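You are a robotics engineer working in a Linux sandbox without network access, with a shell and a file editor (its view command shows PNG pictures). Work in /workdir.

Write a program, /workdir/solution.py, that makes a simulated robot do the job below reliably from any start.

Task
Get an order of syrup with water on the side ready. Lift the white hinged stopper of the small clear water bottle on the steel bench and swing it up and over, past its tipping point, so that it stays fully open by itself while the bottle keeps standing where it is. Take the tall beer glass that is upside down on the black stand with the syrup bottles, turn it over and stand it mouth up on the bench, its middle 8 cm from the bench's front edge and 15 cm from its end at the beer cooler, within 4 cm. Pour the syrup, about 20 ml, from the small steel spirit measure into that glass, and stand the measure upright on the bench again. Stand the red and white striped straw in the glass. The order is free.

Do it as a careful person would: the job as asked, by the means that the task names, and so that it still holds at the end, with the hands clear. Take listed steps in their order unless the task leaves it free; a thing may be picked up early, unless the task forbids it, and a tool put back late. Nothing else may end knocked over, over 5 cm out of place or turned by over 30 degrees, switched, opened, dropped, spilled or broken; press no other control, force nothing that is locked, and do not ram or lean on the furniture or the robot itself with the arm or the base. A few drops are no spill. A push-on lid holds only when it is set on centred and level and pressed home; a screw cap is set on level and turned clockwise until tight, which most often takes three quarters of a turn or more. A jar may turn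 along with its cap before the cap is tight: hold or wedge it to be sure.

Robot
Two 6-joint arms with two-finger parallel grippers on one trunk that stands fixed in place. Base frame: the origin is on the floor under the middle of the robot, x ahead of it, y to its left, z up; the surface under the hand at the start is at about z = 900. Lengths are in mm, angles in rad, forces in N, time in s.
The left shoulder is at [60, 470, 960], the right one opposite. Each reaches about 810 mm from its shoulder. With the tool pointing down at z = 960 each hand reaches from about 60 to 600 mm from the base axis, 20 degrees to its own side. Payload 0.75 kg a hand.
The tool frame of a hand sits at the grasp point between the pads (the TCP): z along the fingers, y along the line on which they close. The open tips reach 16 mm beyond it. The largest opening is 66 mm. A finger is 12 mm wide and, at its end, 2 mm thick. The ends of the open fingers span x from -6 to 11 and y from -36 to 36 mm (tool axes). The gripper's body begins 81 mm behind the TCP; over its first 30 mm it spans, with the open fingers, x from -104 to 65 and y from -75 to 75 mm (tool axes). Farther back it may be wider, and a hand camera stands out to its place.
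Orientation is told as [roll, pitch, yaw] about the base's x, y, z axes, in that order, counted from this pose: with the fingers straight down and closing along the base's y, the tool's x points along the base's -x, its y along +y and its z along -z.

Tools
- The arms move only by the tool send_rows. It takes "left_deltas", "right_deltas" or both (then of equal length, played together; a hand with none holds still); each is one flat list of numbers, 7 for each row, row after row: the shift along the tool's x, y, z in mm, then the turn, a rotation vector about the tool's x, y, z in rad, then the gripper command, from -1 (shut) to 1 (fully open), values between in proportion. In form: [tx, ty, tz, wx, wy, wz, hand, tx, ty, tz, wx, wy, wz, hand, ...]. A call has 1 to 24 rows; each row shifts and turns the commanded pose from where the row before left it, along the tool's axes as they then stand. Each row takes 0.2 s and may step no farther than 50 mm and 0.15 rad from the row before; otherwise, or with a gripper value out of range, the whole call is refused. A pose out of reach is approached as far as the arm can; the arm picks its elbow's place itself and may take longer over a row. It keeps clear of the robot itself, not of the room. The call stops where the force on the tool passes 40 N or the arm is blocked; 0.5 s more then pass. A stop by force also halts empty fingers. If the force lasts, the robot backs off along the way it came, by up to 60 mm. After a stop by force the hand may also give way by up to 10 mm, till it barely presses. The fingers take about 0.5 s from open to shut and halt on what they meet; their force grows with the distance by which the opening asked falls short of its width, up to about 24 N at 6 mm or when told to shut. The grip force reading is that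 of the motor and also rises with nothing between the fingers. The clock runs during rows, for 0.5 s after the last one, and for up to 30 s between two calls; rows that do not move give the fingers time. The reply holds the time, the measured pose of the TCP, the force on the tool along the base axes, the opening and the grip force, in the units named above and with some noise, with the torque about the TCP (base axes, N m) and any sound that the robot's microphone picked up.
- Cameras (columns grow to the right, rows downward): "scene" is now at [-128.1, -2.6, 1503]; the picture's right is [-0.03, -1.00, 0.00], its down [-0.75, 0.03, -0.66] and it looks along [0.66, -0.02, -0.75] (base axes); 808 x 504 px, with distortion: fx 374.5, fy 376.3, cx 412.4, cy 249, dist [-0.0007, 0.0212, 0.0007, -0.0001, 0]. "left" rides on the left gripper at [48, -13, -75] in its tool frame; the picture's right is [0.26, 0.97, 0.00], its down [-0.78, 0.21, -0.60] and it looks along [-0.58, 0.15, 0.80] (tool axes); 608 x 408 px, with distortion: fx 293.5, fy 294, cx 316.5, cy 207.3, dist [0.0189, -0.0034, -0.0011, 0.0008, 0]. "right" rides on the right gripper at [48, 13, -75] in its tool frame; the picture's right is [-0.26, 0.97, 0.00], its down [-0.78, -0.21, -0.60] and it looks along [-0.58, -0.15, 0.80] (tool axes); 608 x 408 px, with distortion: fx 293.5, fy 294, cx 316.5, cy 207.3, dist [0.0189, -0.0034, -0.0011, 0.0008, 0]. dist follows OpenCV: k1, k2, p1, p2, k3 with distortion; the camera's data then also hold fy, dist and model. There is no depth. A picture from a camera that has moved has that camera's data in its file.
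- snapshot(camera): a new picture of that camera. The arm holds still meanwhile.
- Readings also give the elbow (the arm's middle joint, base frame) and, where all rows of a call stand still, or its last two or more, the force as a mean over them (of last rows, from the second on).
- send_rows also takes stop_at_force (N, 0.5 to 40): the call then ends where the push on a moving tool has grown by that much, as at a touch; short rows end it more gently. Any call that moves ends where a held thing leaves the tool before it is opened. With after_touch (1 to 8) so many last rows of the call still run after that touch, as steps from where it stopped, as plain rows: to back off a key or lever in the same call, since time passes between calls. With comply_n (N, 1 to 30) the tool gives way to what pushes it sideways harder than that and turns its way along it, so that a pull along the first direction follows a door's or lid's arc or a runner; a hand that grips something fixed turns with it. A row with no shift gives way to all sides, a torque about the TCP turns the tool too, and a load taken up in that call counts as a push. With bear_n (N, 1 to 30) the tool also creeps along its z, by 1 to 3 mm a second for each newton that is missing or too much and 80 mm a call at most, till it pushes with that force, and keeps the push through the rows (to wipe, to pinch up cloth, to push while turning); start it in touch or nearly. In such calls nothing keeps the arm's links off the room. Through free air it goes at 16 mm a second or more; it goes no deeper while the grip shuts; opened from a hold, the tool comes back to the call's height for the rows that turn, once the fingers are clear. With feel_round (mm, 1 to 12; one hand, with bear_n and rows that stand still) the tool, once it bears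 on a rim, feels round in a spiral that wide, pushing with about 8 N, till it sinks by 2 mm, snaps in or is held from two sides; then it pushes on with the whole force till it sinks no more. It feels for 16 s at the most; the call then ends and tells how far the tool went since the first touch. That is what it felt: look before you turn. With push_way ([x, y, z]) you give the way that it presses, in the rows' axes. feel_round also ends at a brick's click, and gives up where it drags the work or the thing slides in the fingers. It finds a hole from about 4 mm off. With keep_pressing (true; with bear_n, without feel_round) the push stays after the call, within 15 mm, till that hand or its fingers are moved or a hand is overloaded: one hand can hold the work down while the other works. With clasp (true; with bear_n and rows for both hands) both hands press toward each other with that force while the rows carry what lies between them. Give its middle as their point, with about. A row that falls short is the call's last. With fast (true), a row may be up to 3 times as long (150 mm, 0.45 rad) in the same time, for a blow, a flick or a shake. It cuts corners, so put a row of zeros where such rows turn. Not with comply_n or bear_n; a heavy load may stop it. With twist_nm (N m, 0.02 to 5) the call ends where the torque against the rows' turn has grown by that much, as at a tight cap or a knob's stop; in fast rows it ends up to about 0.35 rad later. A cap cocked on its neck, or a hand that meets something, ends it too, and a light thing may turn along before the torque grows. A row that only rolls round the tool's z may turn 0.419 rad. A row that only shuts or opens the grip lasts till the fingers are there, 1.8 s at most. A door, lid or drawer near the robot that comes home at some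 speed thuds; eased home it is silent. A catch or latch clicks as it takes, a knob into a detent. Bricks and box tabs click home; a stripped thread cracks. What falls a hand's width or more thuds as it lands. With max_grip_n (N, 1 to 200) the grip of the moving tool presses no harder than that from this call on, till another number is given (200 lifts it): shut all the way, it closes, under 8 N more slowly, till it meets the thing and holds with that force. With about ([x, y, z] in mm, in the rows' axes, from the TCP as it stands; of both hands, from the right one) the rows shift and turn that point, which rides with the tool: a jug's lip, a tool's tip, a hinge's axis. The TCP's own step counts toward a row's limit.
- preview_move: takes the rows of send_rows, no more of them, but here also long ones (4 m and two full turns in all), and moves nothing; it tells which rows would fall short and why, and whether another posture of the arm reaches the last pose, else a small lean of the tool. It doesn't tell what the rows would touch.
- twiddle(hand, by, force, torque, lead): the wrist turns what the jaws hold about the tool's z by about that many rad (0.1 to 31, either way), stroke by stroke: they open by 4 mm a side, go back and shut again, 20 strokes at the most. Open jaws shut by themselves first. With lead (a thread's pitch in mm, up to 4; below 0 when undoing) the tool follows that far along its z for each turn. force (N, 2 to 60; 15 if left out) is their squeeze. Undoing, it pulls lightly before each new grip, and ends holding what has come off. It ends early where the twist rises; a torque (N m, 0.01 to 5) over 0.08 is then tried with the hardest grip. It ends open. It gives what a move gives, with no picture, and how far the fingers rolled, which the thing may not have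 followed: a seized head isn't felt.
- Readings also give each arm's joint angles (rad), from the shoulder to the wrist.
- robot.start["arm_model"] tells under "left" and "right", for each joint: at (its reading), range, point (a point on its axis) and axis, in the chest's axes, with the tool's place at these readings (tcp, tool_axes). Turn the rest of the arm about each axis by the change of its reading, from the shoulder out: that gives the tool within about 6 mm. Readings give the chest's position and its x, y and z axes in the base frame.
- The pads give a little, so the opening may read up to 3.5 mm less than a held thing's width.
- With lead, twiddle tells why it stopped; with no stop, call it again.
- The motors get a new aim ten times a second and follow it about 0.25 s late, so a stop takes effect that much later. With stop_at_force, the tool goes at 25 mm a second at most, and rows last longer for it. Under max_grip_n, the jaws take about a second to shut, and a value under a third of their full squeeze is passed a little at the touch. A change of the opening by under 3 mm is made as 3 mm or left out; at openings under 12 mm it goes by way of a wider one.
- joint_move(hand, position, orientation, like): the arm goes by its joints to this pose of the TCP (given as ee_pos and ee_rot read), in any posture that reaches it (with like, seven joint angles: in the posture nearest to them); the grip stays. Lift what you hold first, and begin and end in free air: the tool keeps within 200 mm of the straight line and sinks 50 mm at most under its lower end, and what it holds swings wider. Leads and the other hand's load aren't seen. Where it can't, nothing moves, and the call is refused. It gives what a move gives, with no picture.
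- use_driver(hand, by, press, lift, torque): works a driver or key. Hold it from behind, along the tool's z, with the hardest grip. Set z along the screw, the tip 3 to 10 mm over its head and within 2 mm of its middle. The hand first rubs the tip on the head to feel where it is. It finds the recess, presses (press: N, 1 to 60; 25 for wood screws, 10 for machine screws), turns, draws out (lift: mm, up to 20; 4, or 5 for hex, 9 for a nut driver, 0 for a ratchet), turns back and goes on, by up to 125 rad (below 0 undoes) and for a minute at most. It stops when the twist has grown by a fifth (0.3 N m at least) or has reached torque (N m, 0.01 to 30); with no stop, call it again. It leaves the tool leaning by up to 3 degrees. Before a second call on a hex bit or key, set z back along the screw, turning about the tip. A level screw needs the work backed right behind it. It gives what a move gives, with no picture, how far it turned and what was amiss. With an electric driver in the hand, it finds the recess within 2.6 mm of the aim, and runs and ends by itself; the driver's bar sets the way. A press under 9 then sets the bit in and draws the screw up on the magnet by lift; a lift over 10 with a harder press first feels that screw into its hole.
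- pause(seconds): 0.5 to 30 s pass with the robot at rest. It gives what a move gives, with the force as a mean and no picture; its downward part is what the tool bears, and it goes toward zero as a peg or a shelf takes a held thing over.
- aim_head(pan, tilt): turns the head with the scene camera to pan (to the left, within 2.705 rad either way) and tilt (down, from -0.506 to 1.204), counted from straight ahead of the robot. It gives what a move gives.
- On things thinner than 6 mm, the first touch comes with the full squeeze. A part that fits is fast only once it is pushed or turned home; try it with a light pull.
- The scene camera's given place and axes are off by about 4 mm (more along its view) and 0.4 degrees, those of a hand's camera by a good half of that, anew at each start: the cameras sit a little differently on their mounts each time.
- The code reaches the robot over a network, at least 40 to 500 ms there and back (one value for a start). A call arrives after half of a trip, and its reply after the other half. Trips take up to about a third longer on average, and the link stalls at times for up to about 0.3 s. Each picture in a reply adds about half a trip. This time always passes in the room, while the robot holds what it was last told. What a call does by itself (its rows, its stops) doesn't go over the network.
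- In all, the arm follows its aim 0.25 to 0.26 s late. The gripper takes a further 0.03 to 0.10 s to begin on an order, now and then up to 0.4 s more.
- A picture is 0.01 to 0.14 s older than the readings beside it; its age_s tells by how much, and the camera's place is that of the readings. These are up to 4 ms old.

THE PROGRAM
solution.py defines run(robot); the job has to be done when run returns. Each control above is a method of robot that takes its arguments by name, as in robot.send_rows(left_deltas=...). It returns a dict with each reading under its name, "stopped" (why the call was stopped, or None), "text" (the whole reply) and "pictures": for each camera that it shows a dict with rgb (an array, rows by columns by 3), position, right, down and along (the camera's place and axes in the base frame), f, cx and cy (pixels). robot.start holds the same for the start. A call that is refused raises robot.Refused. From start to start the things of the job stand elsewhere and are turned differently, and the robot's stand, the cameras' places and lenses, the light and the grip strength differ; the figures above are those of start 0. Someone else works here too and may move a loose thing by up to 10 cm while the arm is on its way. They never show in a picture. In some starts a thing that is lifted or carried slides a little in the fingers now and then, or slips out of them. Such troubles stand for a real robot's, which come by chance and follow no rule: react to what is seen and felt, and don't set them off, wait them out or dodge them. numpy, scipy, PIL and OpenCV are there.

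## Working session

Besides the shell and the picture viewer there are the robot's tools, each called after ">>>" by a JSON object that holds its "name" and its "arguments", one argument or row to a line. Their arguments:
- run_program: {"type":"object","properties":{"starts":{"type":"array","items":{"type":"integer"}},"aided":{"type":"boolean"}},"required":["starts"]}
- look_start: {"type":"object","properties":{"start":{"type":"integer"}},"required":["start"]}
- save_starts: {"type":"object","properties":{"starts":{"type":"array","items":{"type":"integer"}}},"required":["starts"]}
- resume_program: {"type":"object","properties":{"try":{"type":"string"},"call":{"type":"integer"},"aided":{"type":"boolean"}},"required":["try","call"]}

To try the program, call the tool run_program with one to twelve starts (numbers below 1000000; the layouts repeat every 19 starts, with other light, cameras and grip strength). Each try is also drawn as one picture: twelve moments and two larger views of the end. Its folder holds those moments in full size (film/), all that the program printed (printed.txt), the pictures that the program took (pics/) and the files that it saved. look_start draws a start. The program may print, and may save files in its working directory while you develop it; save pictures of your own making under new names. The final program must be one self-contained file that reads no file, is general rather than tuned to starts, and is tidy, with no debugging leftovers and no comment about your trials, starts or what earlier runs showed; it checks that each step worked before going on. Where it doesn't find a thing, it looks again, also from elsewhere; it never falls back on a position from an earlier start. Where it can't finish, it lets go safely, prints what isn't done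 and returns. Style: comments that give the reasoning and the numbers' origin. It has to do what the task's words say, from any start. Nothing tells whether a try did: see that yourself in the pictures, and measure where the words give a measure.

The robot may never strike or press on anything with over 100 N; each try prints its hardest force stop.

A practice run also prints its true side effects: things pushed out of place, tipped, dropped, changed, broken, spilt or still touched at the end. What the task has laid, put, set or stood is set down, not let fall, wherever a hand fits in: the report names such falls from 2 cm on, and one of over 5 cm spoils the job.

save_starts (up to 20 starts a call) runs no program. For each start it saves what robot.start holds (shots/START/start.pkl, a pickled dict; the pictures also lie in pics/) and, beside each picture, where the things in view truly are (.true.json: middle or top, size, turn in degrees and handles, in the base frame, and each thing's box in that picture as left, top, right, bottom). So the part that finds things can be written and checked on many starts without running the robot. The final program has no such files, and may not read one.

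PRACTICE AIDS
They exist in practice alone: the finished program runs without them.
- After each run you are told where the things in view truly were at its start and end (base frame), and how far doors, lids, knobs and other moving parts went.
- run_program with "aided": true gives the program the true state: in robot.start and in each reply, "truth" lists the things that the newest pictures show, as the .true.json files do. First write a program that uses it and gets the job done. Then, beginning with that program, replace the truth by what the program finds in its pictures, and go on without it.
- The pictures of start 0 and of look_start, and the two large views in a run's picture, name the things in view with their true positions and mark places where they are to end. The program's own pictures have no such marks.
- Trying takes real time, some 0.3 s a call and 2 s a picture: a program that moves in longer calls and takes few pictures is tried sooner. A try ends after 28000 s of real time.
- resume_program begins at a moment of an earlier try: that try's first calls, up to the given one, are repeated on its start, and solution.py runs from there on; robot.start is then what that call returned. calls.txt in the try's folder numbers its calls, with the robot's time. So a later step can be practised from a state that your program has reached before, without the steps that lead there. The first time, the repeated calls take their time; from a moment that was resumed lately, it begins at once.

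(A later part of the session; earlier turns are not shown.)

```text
   watch [-0.5  -0.43 -0.15] 0.4825467254425906 0.94 [310.0, 120.0, 1189.0]
   check glass [ 1.2 -0.4  0. ] 0.53 0.53
   watch [0.32 0.28 1.79] 0.17040838558814522 0.79 [340.0, 140.0, 1019.0]
      travel left 1 30.0 need 30
      travel right 3 30.0 need 10
   see stopper 0.73
   see measure 0.53
   see glass 0.46
   state 126.0 [ 451.   -16.5 1109. ] [-1.   -0.07  0.  ] [449.1 205.1 900. ] [342.6 139.9 900. ] True None True True set()
   shade 1.06 standing straw 0.86
saved at call 202
The order is ready.

start 107: the program ran to its end; ended at 427 s after 199 calls; force stops 0; side effects: none; picture: runs/020_start107/film.png
truly, at the start (base frame, mm): swing stopper middle [498.0, -20.0, 1143.0], turned to 0.0 degrees (shut 0.0, open 125.0); tall beer glass middle [588.0, 451.0, 979.0], turned 75.0 degrees; steel work bench top [670.0, -460.0, 900.0], turned -90.0 degrees; spirit measure middle [466.0, 191.0, 944.0], turned -95.0 degrees; paper straw middle [371.0, -46.0, 903.0], turned 152.0 degrees; black steel stand middle [784.0, 620.0, 450.0], turned -90.0 degrees; water flow lever middle [485.0, 563.0, 1274.0], turned to 80.0 degrees (shut 0.0, open 90.0); faceted tumbler middle [446.0, 601.0, 1021.0], turned -80.0 degrees; chilled water tap handle middle [453.0, 598.0, 1339.0], turned to 0.0 degrees (shut 0.0, open 48.0); paper towel middle [469.0, 638.0, 971.0], its own corners [[396.0, 775.0, 973.0], [396.0, 519.0, 947.0], [542.0, 512.0, 950.0], [542.0, 775.0, 974.0]], 96% lying open; drip tray grid middle [469.0, 651.0, 970.0], turned -90.0 degrees; beer tap handle middle [453.0, 683.0, 1345.0], turned to 0.0 degrees (shut 0.0, open 48.0); syrup bottle cap middle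 [666.0, 431.0, 1206.0], turned -48.0 degrees; bar spoon middle [585.0, -360.0, 904.0], turned -90.0 degrees; peach syrup bottle middle [666.0, 431.0, 1058.0], turned -48.0 degrees; braided beer hose middle [452.0, 512.0, 768.0]
truly, at the end (base frame, mm): swing stopper middle [473.0, -19.0, 1088.0], turned to 125.0 degrees (shut 0.0, open 125.0); tall beer glass middle [387.0, 137.0, 979.0], turned -9.0 degrees; spirit measure middle [466.0, 189.0, 944.0], turned -79.0 degrees; paper straw middle [379.0, 131.0, 1010.0], turned -140.0 degrees; black steel stand middle [784.0, 620.0, 450.0], turned -90.0 degrees; small water bottle middle [500.0, -20.0, 1023.0], turned -92.0 degrees; syrup bottle cap middle [666.0, 431.0, 1206.0], turned -48.0 degrees; card reader cancel key middle [605.0, 206.0, 925.0], slid to -0.0 (shut 0.0, open 2.0); card reader zero key middle [607.0, 190.0, 925.0], slid to -0.0 (shut 0.0, open 2.0); card reader seven key middle [621.0, 208.0, 928.0], slid to -0.0 (shut 0.0, open 2.0); card reader enter key middle [609.0, 173.0, 925.0], slid to -0.0 (shut 0.0, open 2.0); chilled water tap handle middle [453.0, 598.0, 1339.0], turned to 0.0 degrees (shut 0.0, open 48.0); card reader eight key middle [623.0, 192.0, 928.0], slid to -0.0 (shut 0.0, open 2.0); peach syrup bottle middle [666.0, 431.0, 1058.0], turned -48.0 degrees; card reader four key middle [637.0, 211.0, 931.0], slid to -0.0 (shut 0.0, open 2.0); faceted tumbler middle [446.0, 601.0, 1021.0], turned -80.0 degrees
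truly, parts that move: swing stopper turns from 0 (shut) to 125 (open) degrees: 0 at the start, 0 to 125 on the way, 125 at the end; water flow lever turns from 0 (shut) to 90 (open) degrees: 80 at the start, 80 to 80 on the way, 80 at the end; chilled water tap handle turns from 0 (shut) to 48 (open) degrees: 0 at the start, 0 to 0 on the way, 0 at the end; beer tap handle turns from 0 (shut) to 48 (open) degrees: 0 at the start, 0 to 0 on the way, 0 at the end; card reader cancel key slides from 0 (shut) to 2 (open) mm: -0 at the start, -0 to -0 on the way, -0 at the end; card reader seven key slides from 0 (shut) to 2 (open) mm: -0 at the start, -0 to -0 on the way, -0 at the end; card reader eight key slides from 0 (shut) to 2 (open) mm: -0 at the start, -0 to -0 on the way, -0 at the end; card reader zero key slides from 0 (shut) to 2 (open) mm: -0 at the start, -0 to -0 on the way, -0 at the end
49.93, 903.  ]), array([-0.88,  0.47,  0.  ])) False False set()
   shade -0.01 standing straw 0.09
saved at call 112
STEP pour_syrup 251.4
   plan take the measure merit 30.0
      travel left 3 30.0 need 29
      spot measure [([-0.0, 2.0, -0.0], 0.5), ([0.0, 2.0, -0.0], 0.5), ([0.0, 2.0, -0.0], 0.5), ([0.0, 2.0, -0.0], 0.5)]
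      spot measure [([-0.0, 1.0, -1.0], 0.52), ([-18.0, 7.0, 0.0], 0.21), ([53.0, -72.0, 2.0], 0.21), ([107.0, -17.0, -2.0], 0.23)]
   took measure 20.7 [-1.84  0.11  0.9 ]
      in hand measure [-1.53 -0.65  0.37  0.6 ] 0.42 0.13
   plan pour merit 13.5
   pour -90 -45
   check glass [-0.3 -0.7  0. ] 0.31 0.31
      in hand measure [ 0.05 -0.57  0.14  0.26] 0.3 0.26
      in hand measure [-0.05  0.17  0.25 -1.14] 0.32 0.3
      in hand measure [ 0.24 -0.63 -0.24  1.45] 0.29 0.27
   plan stand the measure on the bench merit 21.2
   stand at [155.9 -97.2   0. ] -80.0
      in hand measure [ 0.04 -0.54  0.1  -0.52] 0.34 0.29
   touch 0.0 0.88 [ 0.33 -0.8   0.88] [1.5, -1.1, 5.3]
   touch 4.0 3.69 [ 0.93 -1.26 -0.31] [3.2, 0.3, 9.0]
      in hand measure [ 0.11 -0.57 -0.03  0.17] 0.37 0.33
   down True [156.09 -98.4   -0.54] 0.7277685705340943
      travel left 3 30.0 need 24
   see stopper 0.71
   see measure 0.51
   see glass 0.47
   see straw 0.68
   state 126.0 [ 499.5  -21.7 1109. ] [-1.   -0.03  0.  ] [466.5 185.6 900. ] [388.1 134.6 900. ] True (array([372.09, -49.33, 903.  ]), array([-0.89,  0.46,  0.  ])) False True set()
   shade 1.03 standing straw 0.08
saved at call 160
STEP stand_straw 346.1
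   plan take the straw merit 27.0
   straw plan right [-0.89  0.46  0.  ] 15
      travel right 1 30.0 need 30
   straw again [ 1.76 -1.67  0.  ] [-0.88  0.47  0.  ] 0.78
   touch 0.0 0.48 [ 1.01 -0.58  0.48] [4.0, 12.8, 13.3]
   touch 4.0 4.02 [ 0.9  -0.72  0.02] [2.8, 11.9, 15.7]
   plan put the straw in merit 24.1
      travel right 2 30.0 need 28
   plan look at [ 388.  135. 1090.] merit 29.6
      travel left 1 30.0 need 30
   watch [-1.92 -1.39  4.14] 0.5086927576247986 0.82 [358.0, 117.0, 1188.0]
   check glass [-0.3  0.   0. ] 0.53 0.53
   watch [ 0.27  0.21 -2.52] 0.37469167369589734 0.77 [389.0, 139.0, 1015.0]
      travel left 1 30.0 need 30
      travel right 3 30.0 need 17
   see stopper 0.68
   see measure 0.51
   see glass 0.46
   state 126.0 [ 499.5  -21.7 1109. ] [-1.   -0.03  0.  ] [466.9 185.6 900. ] [388.1 134.6 900. ] True None True True set()
   shade 1.07 standing straw 0.85
saved at call 199
The order is ready.

start 108: the program ran to its end; ended at 435 s after 190 calls; force stops 0; side effects: none; picture: runs/020_start108/film.png
truly, at the start (base frame, mm): swing stopper middle [548.0, -20.0, 1143.0], turned to 0.0 degrees (shut 0.0, open 125.0); tall beer glass middle [638.0, 451.0, 979.0], turned 75.0 degrees; steel work bench top [720.0, -460.0, 900.0], turned -90.0 degrees; spirit measure middle [568.0, 199.0, 944.0], turned 0.0 degrees; paper straw middle [444.0, -39.0, 903.0], turned -123.0 degrees; black steel stand middle [834.0, 620.0, 450.0], turned -90.0 degrees; faceted tumbler middle [496.0, 601.0, 1021.0], turned -80.0 degrees; water flow lever middle [535.0, 563.0, 1274.0], turned to 80.0 degrees (shut 0.0, open 90.0); chilled water tap handle middle [503.0, 598.0, 1339.0], turned to 0.0 degrees (shut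 0.0, open 48.0); beer flow lever middle [535.0, 648.0, 1274.0], turned to 80.0 degrees (shut 0.0, open 90.0); paper towel middle [519.0, 638.0, 971.0], its own corners [[446.0, 775.0, 973.0], [446.0, 519.0, 947.0], [592.0, 512.0, 950.0], [592.0, 775.0, 974.0]], 96% lying open; drip tray grid middle [519.0, 651.0, 970.0], turned -90.0 degrees; beer tap handle middle [503.0, 683.0, 1345.0], turned to 0.0 degrees (shut 0.0, open 48.0); syrup bottle cap middle [716.0, 431.0, 1206.0], turned -48.0 degrees; bar spoon middle [635.0, -360.0, 904.0], turned -90.0 degrees; peach syrup bottle middle [716.0, 431.0, 1058.0], turned -48.0 degrees
truly, at the end (base frame, mm): swing stopper middle [526.0, -18.0, 1088.0], turned to 125.0 degrees (shut 0.0, open 125.0); tall beer glass middle [438.0, 140.0, 979.0], turned -4.0 degrees; spirit measure middle [570.0, 198.0, 944.0], turned 22.0 degrees; paper straw middle [429.0, 132.0, 1010.0], turned -143.0 degrees; black steel stand middle [834.0, 620.0, 450.0], turned -90.0 degrees; small water bottle middle [553.0, -20.0, 1023.0], turned -93.0 degrees; syrup bottle cap middle [716.0, 431.0, 1206.0], turned -48.0 degrees; card reader cancel key middle [655.0, 206.0, 925.0], slid to -0.0 (shut 0.0, open 2.0); card reader zero key middle [657.0, 190.0, 925.0], slid to -0.0 (shut 0.0, open 2.0); card reader seven key middle [671.0, 208.0, 928.0], slid to -0.0 (shut 0.0, open 2.0); card reader enter key middle [659.0, 173.0, 925.0], slid to -0.0 (shut 0.0, open 2.0); chilled water tap handle middle [503.0, 598.0, 1339.0], turned to 0.0 degrees (shut 0.0, open 48.0); card reader eight key middle [673.0, 192.0, 928.0], slid to -0.0 (shut 0.0, open 2.0); card reader four key middle [687.0, 211.0, 931.0], slid to -0.0 (shut 0.0, open 2.0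); peach syrup bottle middle [716.0, 431.0, 1058.0], turned -48.0 degrees; faceted tumbler middle [496.0, 601.0, 1021.0], turned -80.0 degrees
truly, parts that move: swing stopper turns from 0 (shut) to 125 (open) degrees: 0 at the start, 0 to 125 on the way, 125 at the end; water flow lever turns from 0 (shut) to 90 (open) degrees: 80 at the start, 80 to 80 on the way, 80 at the end; chilled water tap handle turns from 0 (shut) to 48 (open) degrees: 0 at the start, 0 to 0 on the way, 0 at the end; beer flow lever turns from 0 (shut) to 90 (open) degrees: 80 at the start, 80 to 80 on the way, 80 at the end; beer tap handle turns from 0 (shut) to 48 (open) degrees: 0 at the start, 0 to 0 on the way, 0 at the end; card reader zero key slides from 0 (shut) to 2 (open) mm: -0 at the start, -0 to -0 on the way, -0 at the end; card reader enter key slides from 0 (shut) to 2 (open) mm: -0 at the start, -0 to -0 on the way, -0 at the end; card reader eight key slides from 0 (shut) to 2 (open) mm: -0 at the start, -0 to -0 on the way, -0 at the end
-0.0], 0.4), ([-1.0, 0.0, -0.0], 0.4)]
      spot measure [([-1.0, 2.0, -0.0], 0.5), ([95.0, 10.0, 0.0], 0.23), ([-26.0, -28.0, 1.0], 0.2), ([-3.0, 58.0, 1.0], 0.21)]
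   took measure 22.0 [-0.49  0.72  0.43]
      in hand measure [-1.32  0.19 -0.17 -2.37] 0.38 0.11
   plan pour merit 13.6
   pour -70 -45
   check glass [-1.2  0.   0. ] 0.29 0.29
      in hand measure [-0.4   0.47  1.83  5.03] 0.33 0.31
   plan pour merit 14.8
   pour -70 -45
   check glass [-1.5 -1.1  0. ] 0.29 0.29
      in hand measure [-0.03  0.36  0.04 -0.02] 0.34 0.33
      in hand measure [ 0.21  0.32  0.68 -2.96] 0.37 0.27
      in hand measure [-0.06  0.38 -0.64  3.14] 0.33 0.27
   plan stand the measure on the bench merit 23.4
   stand at [209.5 -90.1   0. ] -59.99999999999999
      in hand measure [ 2.11 -0.02  0.62  5.42] 0.3 0.03
   plan stand the measure on the bench merit 29.6
   stand at [209.5 -90.1   0. ] -59.99999999999999
      in hand measure [-0.03  0.01  0.01  0.07] 0.33 0.33
   touch 0.0 1.89 [-0.43 -0.03  1.89] [-11.3, 0.9, 4.5]
   touch 4.0 5.43 [ 0.39 -0.16  1.43] [-3.3, 1.3, 7.7]
      in hand measure [ 0.02  0.27  0.72 -0.43] 0.33 0.32
   down True [209.52 -89.74   0.63] 0.4732365376310192
      travel left 3 30.0 need 29
   see stopper 0.7
   see measure 0.43
   see glass 0.43
   see straw 0.75
   state 126.0 [ 555.1  -19.6 1109. ] [-1.   -0.07  0.  ] [574.6 194.1 900. ] [443.4 137.1 900. ] True (array([449.37, -38.78, 903.  ]), array([0.54, 0.84, 0.  ])) False True set()
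   shade 0.97 standing straw 0.10
saved at call 156
STEP stand_straw 361.9
   plan take the straw merit 27.0
   straw plan right [-0.54 -0.84 -0.  ] 15
      travel right 1 30.0 need 30
   straw again [-0.89 -1.55  0.  ] [0.55 0.83 0.  ] 0.92
   touch 0.0 0.47 [0.17 0.1  0.47] [4.4, 4.0, 12.4]
   touch 4.0 4.94 [0.3  0.14 0.94] [5.7, 4.6, 18.5]
   plan put the straw in merit 24.1
      travel right 3 30.0 need 28
   plan look at [ 443.  137. 1090.] merit 29.6
      travel left 1 30.0 need 30
   watch [3.6  2.31 1.42] 0.4202445940494945 0.73 [411.0, 123.0, 1191.0]
   check glass [ 1.5 -0.4  0. ] 0.46 0.46
   watch [-3.57 -2.3   0.06] 1.037625166694657 0.81 [439.0, 140.0, 1019.0]
      travel left 1 30.0 need 30
      travel right 3 30.0 need 19
   see stopper 0.69
   see measure 0.44
   see glass 0.42
   state 126.0 [ 555.1  -19.6 1109. ] [-1.   -0.07  0.  ] [574.6 194.1 900. ] [443.4 136.7 900. ] True None True True set()
   shade 0.98 standing straw 0.82
saved at call 190
The order is ready.

start 109: the program ran to its end; ended at 398 s after 188 calls; force stops 0; side effects: none; picture: runs/020_start109/film.png
truly, at the start (base frame, mm): swing stopper middle [448.0, -70.0, 1143.0], turned to 0.0 degrees (shut 0.0, open 125.0); tall beer glass middle [538.0, 401.0, 979.0], turned 75.0 degrees; steel work bench top [620.0, -510.0, 900.0], turned -90.0 degrees; spirit measure middle [466.0, 134.0, 944.0], turned 64.0 degrees; paper straw middle [317.0, -212.0, 903.0], turned -164.0 degrees; black steel stand middle [733.0, 570.0, 450.0], turned -90.0 degrees; water flow lever middle [435.0, 513.0, 1274.0], turned to 80.0 degrees (shut 0.0, open 90.0); faceted tumbler middle [396.0, 551.0, 1021.0], turned -80.0 degrees; chilled water tap handle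 middle [403.0, 548.0, 1339.0], turned to 0.0 degrees (shut 0.0, open 48.0); paper towel middle [419.0, 588.0, 971.0], its own corners [[346.0, 725.0, 973.0], [346.0, 469.0, 947.0], [492.0, 462.0, 950.0], [492.0, 725.0, 974.0]], 96% lying open; drip tray grid middle [419.0, 601.0, 970.0], turned -90.0 degrees; syrup bottle cap middle [616.0, 381.0, 1206.0], turned -48.0 degrees; bar spoon middle [535.0, -410.0, 904.0], turned -90.0 degrees; peach syrup bottle middle [616.0, 381.0, 1058.0], turned -48.0 degrees; braided beer hose middle [402.0, 462.0, 768.0]; tongs middle [625.0, -486.0, 915.0], turned -90.0 degrees
truly, at the end (base frame, mm): swing stopper middle [421.0, -72.0, 1088.0], turned to 125.0 degrees (shut 0.0, open 125.0); tall beer glass middle [344.0, 90.0, 979.0], turned -1.0 degrees; steel work bench top [620.0, -510.0, 900.0], turned -90.0 degrees; spirit measure middle [465.0, 138.0, 944.0], turned 64.0 degrees; paper straw middle [334.0, 83.0, 1010.0], turned -133.0 degrees; black steel stand middle [733.0, 570.0, 450.0], turned -90.0 degrees; small water bottle middle [448.0, -72.0, 1023.0], turned -90.0 degrees; syrup bottle cap middle [616.0, 381.0, 1206.0], turned -48.0 degrees; card reader cancel key middle [555.0, 156.0, 925.0], slid to -0.0 (shut 0.0, open 2.0); card reader zero key middle [557.0, 140.0, 925.0], slid to -0.0 (shut 0.0, open 2.0); card reader seven key middle [571.0, 158.0, 928.0], slid to -0.0 (shut 0.0, open 2.0); card reader enter key middle [559.0, 123.0, 925.0], slid to -0.0 (shut 0.0, open 2.0); card reader eight key middle [573.0, 142.0, 928.0], slid to -0.0 (shut 0.0, open 2.0); chilled water tap handle middle [403.0, 548.0, 1339.0], turned to 0.0 degrees (shut 0.0, open 48.0); peach syrup bottle middle [616.0, 381.0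, 1058.0], turned -48.0 degrees; card reader four key middle [587.0, 161.0, 931.0], slid to -0.0 (shut 0.0, open 2.0)
truly, parts that move: swing stopper turns from 0 (shut) to 125 (open) degrees: 0 at the start, 0 to 125 on the way, 125 at the end; water flow lever turns from 0 (shut) to 90 (open) degrees: 80 at the start, 80 to 80 on the way, 80 at the end; chilled water tap handle turns from 0 (shut) to 48 (open) degrees: 0 at the start, 0 to 0 on the way, 0 at the end; beer tap handle turns from 0 (shut) to 48 (open) degrees: 0 at the start, 0 to 0 on the way, 0 at the end; card reader enter key slides from 0 (shut) to 2 (open) mm: -0 at the start, -0 to -0 on the way, -0 at the end; top drawer slides from 0 (shut) to 475 (open) mm: 0 at the start, 0 to 0 on the way, 0 at the end; card reader seven key slides from 0 (shut) to 2 (open) mm: -0 at the start, -0 to -0 on the way, -0 at the end; card reader eight key slides from 0 (shut) to 2 (open) mm: -0 at the start, -0 to -0 on the way, -0 at the end
9
      spot measure [([-1.0, 3.0, 0.0], 0.41), ([34.0, 6.0, 2.0], 0.28), ([5.0, -12.0, 1.0], 0.26), ([11.0, 17.0, -0.0], 0.23)]
      spot measure [([-1.0, 2.0, 0.0], 0.42), ([92.0, 27.0, 1.0], 0.21), ([-97.0, -109.0, -3.0], 0.17), ([-97.0, -109.0, -3.0], 0.17)]
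   took measure 20.9 [-1.78  1.62  0.17]
      in hand measure [-0.54  0.04 -1.87 -1.91] 0.34 0.18
   plan pour merit 12.7
   pour -70 -45
   check glass [0.4 0.  0. ] 0.37 0.37
      in hand measure [ 0.39  0.78  3.53 -5.04] 0.32 0.27
   plan pour merit 14.1
   pour -70 -45
   check glass [ 0.  -0.7  0. ] 0.37 0.37
      in hand measure [ 0.06  0.79 -0.19 -0.31] 0.35 0.27
      in hand measure [0.09 0.3  0.28 1.14] 0.33 0.28
      in hand measure [-0.09  0.63  0.12  0.36] 0.33 0.29
   plan stand the measure on the bench merit 23.3
   stand at [ 203.5 -105.5    0. ] -69.83789432688255
      in hand measure [ 0.03 -0.    0.01 -0.56] 0.35 0.34
   touch 0.0 2.54 [-0.14 -0.48  2.54] [2.4, -1.1, 4.6]
   touch 4.0 5.35 [ 0.49 -0.48  1.35] [3.8, -0.8, 7.5]
      in hand measure [ 0.18  0.48 -0.36  2.05] 0.3 0.29
   down True [ 203.18 -103.52    1.05] 1.3347017423499266
      travel left 3 30.0 need 22
   see stopper 0.71
   see measure 0.43
   see glass 0.46
   see straw 0.68
   state 126.0 [ 450.7  -67.8 1109. ] [-1.   -0.03  0.  ] [466.  142.4 900. ] [344.9  91.4 900. ] True (array([ 321.68, -210.11,  903.  ]), array([0.96, 0.29, 0.  ])) False True set()
   shade 1.05 standing straw 0.05
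saved at call 152
STEP stand_straw 327.6
   plan take the straw merit 27.0
   straw plan right [-0.96 -0.29 -0.  ] 15
      travel right 1 30.0 need 30
   straw again [2.23 0.65 0.  ] [0.96 0.29 0.  ] 0.87
   touch 0.0 0.81 [-0.29  0.97  0.81] [-1.0, 1.3, 6.8]
   touch 4.0 -0.26 [-0.09 -0.04 -4.26] [-0.1, 0.2, 7.3]
   touch 8.0 -0.12 [ 0.04  0.54 -8.12] [-0.9, 1.0, 7.7]
   plan put the straw in merit 21.1
      travel right 2 30.0 need 28
   plan look at [ 345.   91. 1090.] merit 29.4
      travel left 1 30.0 need 30
   watch [ 1.44  1.13 -4.35] 0.08971286302794955 0.84 [312.0, 71.0, 1183.0]
   check glass [1.5 0.7 0. ] 0.47 0.47
   watch [-1.49 -1.19  2.31] 0.6547348915784091 0.76 [343.0, 92.0, 1020.0]
      travel left 1 30.0 need 30
      travel right 3 30.0 need 10
   see stopper 0.69
   see measure 0.45
   see glass 0.44
   state 126.0 [ 450.7  -67.8 1109. ] [-1.   -0.03  0.  ] [466.  143.1 900. ] [344.9  91.8 900. ] True None True True set()
   shade 1.09 standing straw 0.86
saved at call 188
The order is ready.

start 110: the program ran to its end; ended at 468 s after 222 calls; force stops 0; side effects: none; picture: runs/020_start110/film.png
truly, at the start (base frame, mm): swing stopper middle [448.0, -20.0, 1143.0], turned to 0.0 degrees (shut 0.0, open 125.0); tall beer glass middle [538.0, 451.0, 979.0], turned 75.0 degrees; steel work bench top [620.0, -460.0, 900.0], turned -90.0 degrees; spirit measure middle [460.0, 72.0, 944.0], turned 145.0 degrees; paper straw middle [297.0, -19.0, 903.0], turned 76.0 degrees; black steel stand middle [733.0, 620.0, 450.0], turned -90.0 degrees; faceted tumbler middle [396.0, 601.0, 1021.0], turned -80.0 degrees; paper towel middle [419.0, 638.0, 971.0], its own corners [[346.0, 775.0, 973.0], [346.0, 519.0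, 947.0], [492.0, 512.0, 950.0], [492.0, 775.0, 974.0]], 96% lying open; drip tray grid middle [419.0, 651.0, 970.0], turned -90.0 degrees; syrup bottle cap middle [616.0, 431.0, 1206.0], turned -48.0 degrees; peach syrup bottle middle [616.0, 431.0, 1058.0], turned -48.0 degrees; bar spoon middle [535.0, -360.0, 904.0], turned -90.0 degrees; syrup bottle cap middle [701.0, 432.0, 1206.0], turned -28.0 degrees; braided beer hose middle [402.0, 512.0, 768.0]; tongs middle [625.0, -436.0, 915.0], turned -90.0 degrees; strawberry syrup bottle middle [701.0, 432.0, 1058.0], turned -28.0 degrees
truly, at the end (base frame, mm): swing stopper middle [423.0, -19.0, 1088.0], turned to 125.0 degrees (shut 0.0, open 125.0); tall beer glass middle [340.0, 137.0, 979.0], turned -10.0 degrees; spirit measure middle [448.0, 201.0, 944.0], turned 147.0 degrees; paper straw middle [332.0, 132.0, 1010.0], turned 35.0 degrees; black steel stand middle [733.0, 620.0, 450.0], turned -90.0 degrees; small water bottle middle [450.0, -20.0, 1023.0], turned -92.0 degrees; syrup bottle cap middle [616.0, 431.0, 1206.0], turned -48.0 degrees; card reader cancel key middle [555.0, 206.0, 925.0], slid to -0.0 (shut 0.0, open 2.0); card reader zero key middle [557.0, 190.0, 925.0], slid to -0.0 (shut 0.0, open 2.0); card reader seven key middle [571.0, 208.0, 928.0], slid to -0.0 (shut 0.0, open 2.0); card reader enter key middle [559.0, 173.0, 925.0], slid to -0.0 (shut 0.0, open 2.0); chilled water tap handle middle [403.0, 598.0, 1339.0], turned to 0.0 degrees (shut 0.0, open 48.0); card reader eight key middle [573.0, 192.0, 928.0], slid to -0.0 (shut 0.0, open 2.0); peach syrup bottle middle [616.0, 431.0, 1058.0], turned -48.0 degrees; card reader four key middle [587.0, 211.0, 931.0], slid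 to -0.0 (shut 0.0, open 2.0); faceted tumbler middle [396.0, 601.0, 1021.0], turned -80.0 degrees
truly, parts that move: swing stopper turns from 0 (shut) to 125 (open) degrees: 0 at the start, 0 to 125 on the way, 125 at the end; water flow lever turns from 0 (shut) to 90 (open) degrees: 80 at the start, 80 to 80 on the way, 80 at the end; chilled water tap handle turns from 0 (shut) to 48 (open) degrees: 0 at the start, 0 to 0 on the way, 0 at the end; card reader cancel key slides from 0 (shut) to 2 (open) mm: -0 at the start, -0 to -0 on the way, -0 at the end; card reader zero key slides from 0 (shut) to 2 (open) mm: -0 at the start, -0 to -0 on the way, -0 at the end; card reader enter key slides from 0 (shut) to 2 (open) mm: -0 at the start, -0 to -0 on the way, -0 at the end; card reader seven key slides from 0 (shut) to 2 (open) mm: -0 at the start, -0 to -0 on the way, -0 at the end; card reader eight key slides from 0 (shut) to 2 (open) mm: -0 at the start, -0 to -0 on the way, -0 at the end
.97, -19.16, 903.  ]), array([0.25, 0.97, 0.  ])) False False set()
   shade 0.00 standing straw 0.07
saved at call 140
STEP pour_syrup 302.0
   plan take the measure merit 30.0
      travel left 2 30.0 need 27
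      spot measure [([-1.0, 2.0, 0.0], 0.48), ([-0.0, 2.0, 0.0], 0.48), ([-0.0, 2.0, 0.0], 0.48), ([-0.0, 2.0, 0.0], 0.48)]
      spot measure [([-1.0, 1.0, -0.0], 0.52), ([86.0, -106.0, 1.0], 0.2), ([13.0, 48.0, -5.0], 0.22), ([-23.0, 66.0, 2.0], 0.17)]
   took measure 21.6 [-1.11  2.06 -0.65]
      in hand measure [-0.93  0.2   1.07  0.03] 0.41 0.18
   plan pour merit 14.8
   pour -90 -45
   check glass [-0.4  0.3  0. ] 0.4 0.4
      in hand measure [ 0.32 -0.06 -2.25 -2.16] 0.36 0.32
      in hand measure [-0.31 -0.05  2.33  1.56] 0.4 0.33
      in hand measure [ 0.1   0.13 -0.12  1.9 ] 0.36 0.28
   plan stand the measure on the bench merit 23.2
   stand at [187. -86.   0.] -89.48484044815959
      in hand measure [ 0.08  0.17  0.1  -0.44] 0.41 0.39
   touch 0.0 1.46 [-0.43 -0.24  1.46] [2.9, 0.2, 4.9]
   touch 4.0 4.63 [ 0.2  -0.89  0.63] [2.4, -0.2, 7.4]
      in hand measure [-0.06  0.06  0.33  0.12] 0.4 0.37
   down True [187.24 -86.19  -0.12] 0.7367869244903476
      travel left 3 30.0 need 27
   see stopper 0.73
   see measure 0.49
   see glass 0.47
   see straw 0.78
   state 126.0 [ 449.   -20.2 1109. ] [-1.   -0.03  0.  ] [449.  199.6 900. ] [341.4 135.9 900. ] True (array([297.2 , -18.73, 903.  ]), array([0.25, 0.97, 0.  ])) False True set()
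   shade 1.05 standing straw 0.07
saved at call 185
STEP stand_straw 394.4
   plan take the straw merit 27.0
   straw plan right [-0.25 -0.97 -0.  ] 15
      travel right 1 30.0 need 30
   straw again [-0.56 -1.32  0.  ] [0.25 0.97 0.  ] 0.95
   touch 0.0 1.43 [ 0.95 -0.16  1.43] [3.6, 3.6, 16.7]
   touch 4.0 6.07 [1.32 0.34 2.07] [1.1, -0.7, 22.0]
   plan put the straw in merit 23.9
      travel right 3 30.0 need 27
   plan look at [ 341.  136. 1090.] merit 29.4
      travel left 1 30.0 need 30
   watch [ 0.74  0.63 -4.71] 0.03833834212560588 0.93 [315.0, 117.0, 1181.0]
   check glass [ 1.9 -0.8  0. ] 0.52 0.52
   watch [0.85 0.71 1.08] 0.12902442390552063 0.84 [346.0, 140.0, 1018.0]
      travel left 1 30.0 need 30
      travel right 3 30.0 need 14
   see stopper 0.72
   see measure 0.48
   see glass 0.46
   state 126.0 [ 449.   -20.2 1109. ] [-1.   -0.03  0.  ] [449.  199.6 900. ] [341.4 135.9 900. ] True None True True set()
   shade 1.09 standing straw 0.86
saved at call 222
The order is ready.

start 111: the program ran to its end; ended at 527 s after 207 calls; force stops 0; side effects: none; picture: runs/020_start111/film.png
truly, at the start (base frame, mm): swing stopper middle [448.0, -20.0, 1143.0], turned to 0.0 degrees (shut 0.0, open 125.0); tall beer glass middle [538.0, 451.0, 979.0], turned 75.0 degrees; steel work bench top [620.0, -460.0, 900.0], turned -90.0 degrees; spirit measure middle [487.0, 111.0, 944.0], turned -135.0 degrees; paper straw middle [297.0, -108.0, 903.0], turned -90.0 degrees; black steel stand middle [733.0, 620.0, 450.0], turned -90.0 degrees; faceted tumbler middle [396.0, 601.0, 1021.0], turned -80.0 degrees; paper towel middle [419.0, 638.0, 971.0], its own corners [[346.0, 775.0, 973.0], [346.0, 519.0, 947.0], [492.0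, 512.0, 950.0], [492.0, 775.0, 974.0]], 96% lying open; drip tray grid middle [419.0, 651.0, 970.0], turned -90.0 degrees; beer tap handle middle [403.0, 683.0, 1345.0], turned to 0.0 degrees (shut 0.0, open 48.0); syrup bottle cap middle [616.0, 431.0, 1206.0], turned -48.0 degrees; peach syrup bottle middle [616.0, 431.0, 1058.0], turned -48.0 degrees; bar spoon middle [535.0, -360.0, 904.0], turned -90.0 degrees; syrup bottle cap middle [701.0, 432.0, 1206.0], turned -28.0 degrees; braided beer hose middle [402.0, 512.0, 768.0]; tongs middle [625.0, -436.0, 915.0], turned -90.0 degrees
truly, at the end (base frame, mm): swing stopper middle [423.0, -21.0, 1088.0], turned to 125.0 degrees (shut 0.0, open 125.0); tall beer glass middle [339.0, 138.0, 979.0], turned -5.0 degrees; spirit measure middle [446.0, 203.0, 944.0], turned -133.0 degrees; paper straw middle [333.0, 130.0, 1010.0], turned -137.0 degrees; black steel stand middle [733.0, 620.0, 450.0], turned -90.0 degrees; small water bottle middle [450.0, -21.0, 1023.0], turned -91.0 degrees; syrup bottle cap middle [616.0, 431.0, 1206.0], turned -48.0 degrees; card reader cancel key middle [555.0, 206.0, 925.0], slid to -0.0 (shut 0.0, open 2.0); card reader zero key middle [557.0, 190.0, 925.0], slid to -0.0 (shut 0.0, open 2.0); card reader seven key middle [571.0, 208.0, 928.0], slid to -0.0 (shut 0.0, open 2.0); card reader enter key middle [559.0, 173.0, 925.0], slid to -0.0 (shut 0.0, open 2.0); chilled water tap handle middle [403.0, 598.0, 1339.0], turned to 0.0 degrees (shut 0.0, open 48.0); card reader eight key middle [573.0, 192.0, 928.0], slid to -0.0 (shut 0.0, open 2.0); card reader four key middle [587.0, 211.0, 931.0], slid to -0.0 (shut 0.0, open 2.0); peach syrup bottle middle [616.0, 431.0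, 1058.0], turned -48.0 degrees; card reader nine key middle [576.0, 176.0, 928.0], slid to -0.0 (shut 0.0, open 2.0)
truly, parts that move: swing stopper turns from 0 (shut) to 125 (open) degrees: 0 at the start, 0 to 125 on the way, 125 at the end; beer tap handle turns from 0 (shut) to 48 (open) degrees: 0 at the start, 0 to 0 on the way, 0 at the end; chilled water tap handle turns from 0 (shut) to 48 (open) degrees: 0 at the start, 0 to 0 on the way, 0 at the end; card reader cancel key slides from 0 (shut) to 2 (open) mm: -0 at the start, -0 to -0 on the way, -0 at the end; card reader zero key slides from 0 (shut) to 2 (open) mm: -0 at the start, -0 to -0 on the way, -0 at the end; card reader enter key slides from 0 (shut) to 2 (open) mm: -0 at the start, -0 to -0 on the way, -0 at the end; card reader seven key slides from 0 (shut) to 2 (open) mm: -0 at the start, -0 to -0 on the way, -0 at the end; card reader eight key slides from 0 (shut) to 2 (open) mm: -0 at the start, -0 to -0 on the way, -0 at the end
y([ 296.91, -109.83,  903.  ]), array([0.01, 1.  , 0.  ])) False False set()
   shade 0.01 standing straw 0.08
saved at call 124
STEP pour_syrup 328.0
   plan take the measure merit 30.0
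      travel left 3 30.0 need 28
      spot measure [([0.0, 2.0, 0.0], 0.46), ([68.0, -6.0, -0.0], 0.24), ([69.0, -7.0, -1.0], 0.23), ([69.0, -7.0, -1.0], 0.23)]
      spot measure [([0.0, 1.0, 1.0], 0.49), ([15.0, 45.0, -4.0], 0.22), ([-17.0, 5.0, 1.0], 0.16), ([66.0, -6.0, -4.0], 0.19)]
   took measure 21.6 [-1.35  2.22  1.05]
      in hand measure [-1.36  0.14  1.46  0.84] 0.43 0.16
   plan pour merit 14.1
   pour -90 -45
   check glass [-0.4 -0.3  0. ] 0.39 0.39
      in hand measure [ 0.1   0.17 -0.12  0.03] 0.34 0.33
      in hand measure [ 0.1   0.27  0.29 -0.96] 0.4 0.38
      in hand measure [ 0.04  0.43 -0.02  0.82] 0.33 0.29
   plan stand the measure on the bench merit 21.6
   stand at [184.  -84.5   0. ] -89.79529071194465
      in hand measure [ 0.11  0.31 -0.08  0.36] 0.42 0.39
   touch 0.0 1.37 [0.77 0.39 1.37] [3.5, -0.5, 4.9]
   touch 4.0 4.51 [ 0.78 -0.04  0.51] [3.6, 0.5, 8.5]
      in hand measure [ 0.01  0.17  0.21 -0.  ] 0.37 0.35
   down True [184.74 -83.01   0.54] 0.13661787137863773
      travel left 3 30.0 need 26
   see stopper 0.7
   see measure 0.5
   see glass 0.51
   see straw 0.58
   state 126.0 [ 450.4  -21.2 1109. ] [-1.   -0.03  0.  ] [446.8 202.6 900. ] [340.6 136.6 900. ] True (array([ 296.92, -109.97,  903.  ]), array([0., 1., 0.])) False True set()
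   shade 1.06 standing straw 0.07
saved at call 166
STEP stand_straw 432.3
   plan take the straw merit 27.0
   straw plan right [-0. -1. -0.] 15
      travel right 1 30.0 need 30
   straw again [0.08 1.25 0.  ] [0.01 1.   0.  ] 0.94
   touch 0.0 1.16 [0.71 0.14 1.16] [3.0, 2.7, 13.5]
   touch 4.0 5.09 [ 1.   -0.28  1.09] [3.4, -0.1, 21.4]
   plan put the straw in merit 24.8
      travel right 3 30.0 need 28
   plan look at [ 341.  137. 1090.] merit 29.4
      travel left 1 30.0 need 30
   watch [ 0.18  0.15 -1.95] 0.6186280802865645 0.96 [316.0, 115.0, 1185.0]
   check glass [ 0.8 -0.7  0. ] 0.55 0.55
   watch [-0.18 -0.16  4.39] 0.1678593206665803 0.85 [342.0, 140.0, 1019.0]
      travel left 1 30.0 need 30
      travel right 3 30.0 need 19
   see stopper 0.68
   see measure 0.5
   see glass 0.5
   state 126.0 [ 450.4  -21.2 1109. ] [-1.   -0.03  0.  ] [446.  202.6 900. ] [340.3 136.3 900. ] True None True True set()
   shade 1.10 standing straw 0.83
saved at call 207
The order is ready.

start 112: the program ran to its end; ended at 451 s after 211 calls; force stops 0; side effects: none; picture: runs/020_start112/film.png
truly, at the start (base frame, mm): swing stopper middle [448.0, -20.0, 1143.0], turned to 0.0 degrees (shut 0.0, open 125.0); tall beer glass middle [538.0, 451.0, 979.0], turned 75.0 degrees; steel work bench top [620.0, -460.0, 900.0], turned -90.0 degrees; spirit measure middle [429.0, 73.0, 944.0], turned -54.0 degrees; paper straw middle [335.0, -141.0, 903.0], turned -7.0 degrees; black steel stand middle [733.0, 620.0, 450.0], turned -90.0 degrees; water flow lever middle [435.0, 563.0, 1274.0], turned to 80.0 degrees (shut 0.0, open 90.0); faceted tumbler middle [396.0, 601.0, 1021.0], turned -80.0 degrees; paper towel middle [419.0,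 638.0, 971.0], its own corners [[346.0, 775.0, 973.0], [346.0, 519.0, 947.0], [492.0, 512.0, 950.0], [492.0, 775.0, 974.0]], 96% lying open; drip tray grid middle [419.0, 651.0, 970.0], turned -90.0 degrees; syrup bottle cap middle [616.0, 431.0, 1206.0], turned -48.0 degrees; peach syrup bottle middle [616.0, 431.0, 1058.0], turned -48.0 degrees; bar spoon middle [535.0, -360.0, 904.0], turned -90.0 degrees; syrup bottle cap middle [701.0, 432.0, 1206.0], turned -28.0 degrees; braided beer hose middle [402.0, 512.0, 768.0]; tongs middle [625.0, -436.0, 915.0], turned -90.0 degrees
truly, at the end (base frame, mm): swing stopper middle [421.0, -22.0, 1088.0], turned to 125.0 degrees (shut 0.0, open 125.0); tall beer glass middle [340.0, 135.0, 979.0], turned -9.0 degrees; spirit measure middle [447.0, 200.0, 944.0], turned -34.0 degrees; paper straw middle [330.0, 129.0, 1010.0], turned 32.0 degrees; black steel stand middle [733.0, 620.0, 450.0], turned -90.0 degrees; small water bottle middle [448.0, -22.0, 1023.0], turned -92.0 degrees; syrup bottle cap middle [616.0, 431.0, 1206.0], turned -48.0 degrees; card reader cancel key middle [555.0, 206.0, 925.0], slid to -0.0 (shut 0.0, open 2.0); card reader zero key middle [557.0, 190.0, 925.0], slid to -0.0 (shut 0.0, open 2.0); card reader seven key middle [571.0, 208.0, 928.0], slid to -0.0 (shut 0.0, open 2.0); card reader enter key middle [559.0, 173.0, 925.0], slid to -0.0 (shut 0.0, open 2.0); chilled water tap handle middle [403.0, 598.0, 1339.0], turned to 0.0 degrees (shut 0.0, open 48.0); card reader eight key middle [573.0, 192.0, 928.0], slid to -0.0 (shut 0.0, open 2.0); peach syrup bottle middle [616.0, 431.0, 1058.0], turned -48.0 degrees; card reader four key middle [587.0, 211.0, 931.0], slid to -0.0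 (shut 0.0, open 2.0); card reader nine key middle [576.0, 176.0, 928.0], slid to -0.0 (shut 0.0, open 2.0)
truly, parts that move: swing stopper turns from 0 (shut) to 125 (open) degrees: 0 at the start, 0 to 125 on the way, 125 at the end; water flow lever turns from 0 (shut) to 90 (open) degrees: 80 at the start, 80 to 80 on the way, 80 at the end; chilled water tap handle turns from 0 (shut) to 48 (open) degrees: 0 at the start, 0 to 0 on the way, 0 at the end; beer tap handle turns from 0 (shut) to 48 (open) degrees: 0 at the start, 0 to 0 on the way, 0 at the end; card reader cancel key slides from 0 (shut) to 2 (open) mm: -0 at the start, -0 to -0 on the way, -0 at the end; card reader zero key slides from 0 (shut) to 2 (open) mm: -0 at the start, -0 to -0 on the way, -0 at the end; card reader enter key slides from 0 (shut) to 2 (open) mm: -0 at the start, -0 to -0 on the way, -0 at the end; card reader seven key slides from 0 (shut) to 2 (open) mm: -0 at the start, -0 to -0 on the way, -0 at the end
need 29
      spot measure [([0.0, 2.0, 0.0], 0.45), ([0.0, 2.0, 0.0], 0.46), ([0.0, 2.0, 0.0], 0.46), ([0.0, 2.0, 0.0], 0.46)]
      spot measure [([0.0, 2.0, -0.0], 0.47), ([-97.0, -31.0, 3.0], 0.19), ([-97.0, -32.0, 3.0], 0.19), ([-97.0, -32.0, 3.0], 0.19)]
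   took measure 22.8 [ 0.06 -0.06  0.55]
      in hand measure [-2.27 -0.1   1.22  0.49] 0.32 0.04
   plan pour merit 14.7
   pour -90 -45
   check glass [-0.3 -0.3  0. ] 0.37 0.37
      in hand measure [ 0.03  0.29  0.24 -0.9 ] 0.24 0.24
      in hand measure [ 4.12 -0.03 -1.18  5.43] 0.38 -0.02
   plan pour merit 13.8
   pour -90 -45
   check glass [0.4 0.8 0. ] 0.49 0.49
      in hand measure [0.02 0.02 0.01 1.19] 0.31 0.28
      in hand measure [-0.01  0.09  0.17 -1.23] 0.38 0.36
      in hand measure [-0.33 -0.01 -0.92  3.47] 0.27 0.15
   plan stand the measure on the bench merit 23.0
   stand at [184.7 -86.4   0. ] -90.13332442454602
      in hand measure [-0.12 -0.13  0.46 -0.36] 0.37 0.33
   touch 0.0 1.01 [-0.47  0.09  1.01] [2.4, 1.5, 6.4]
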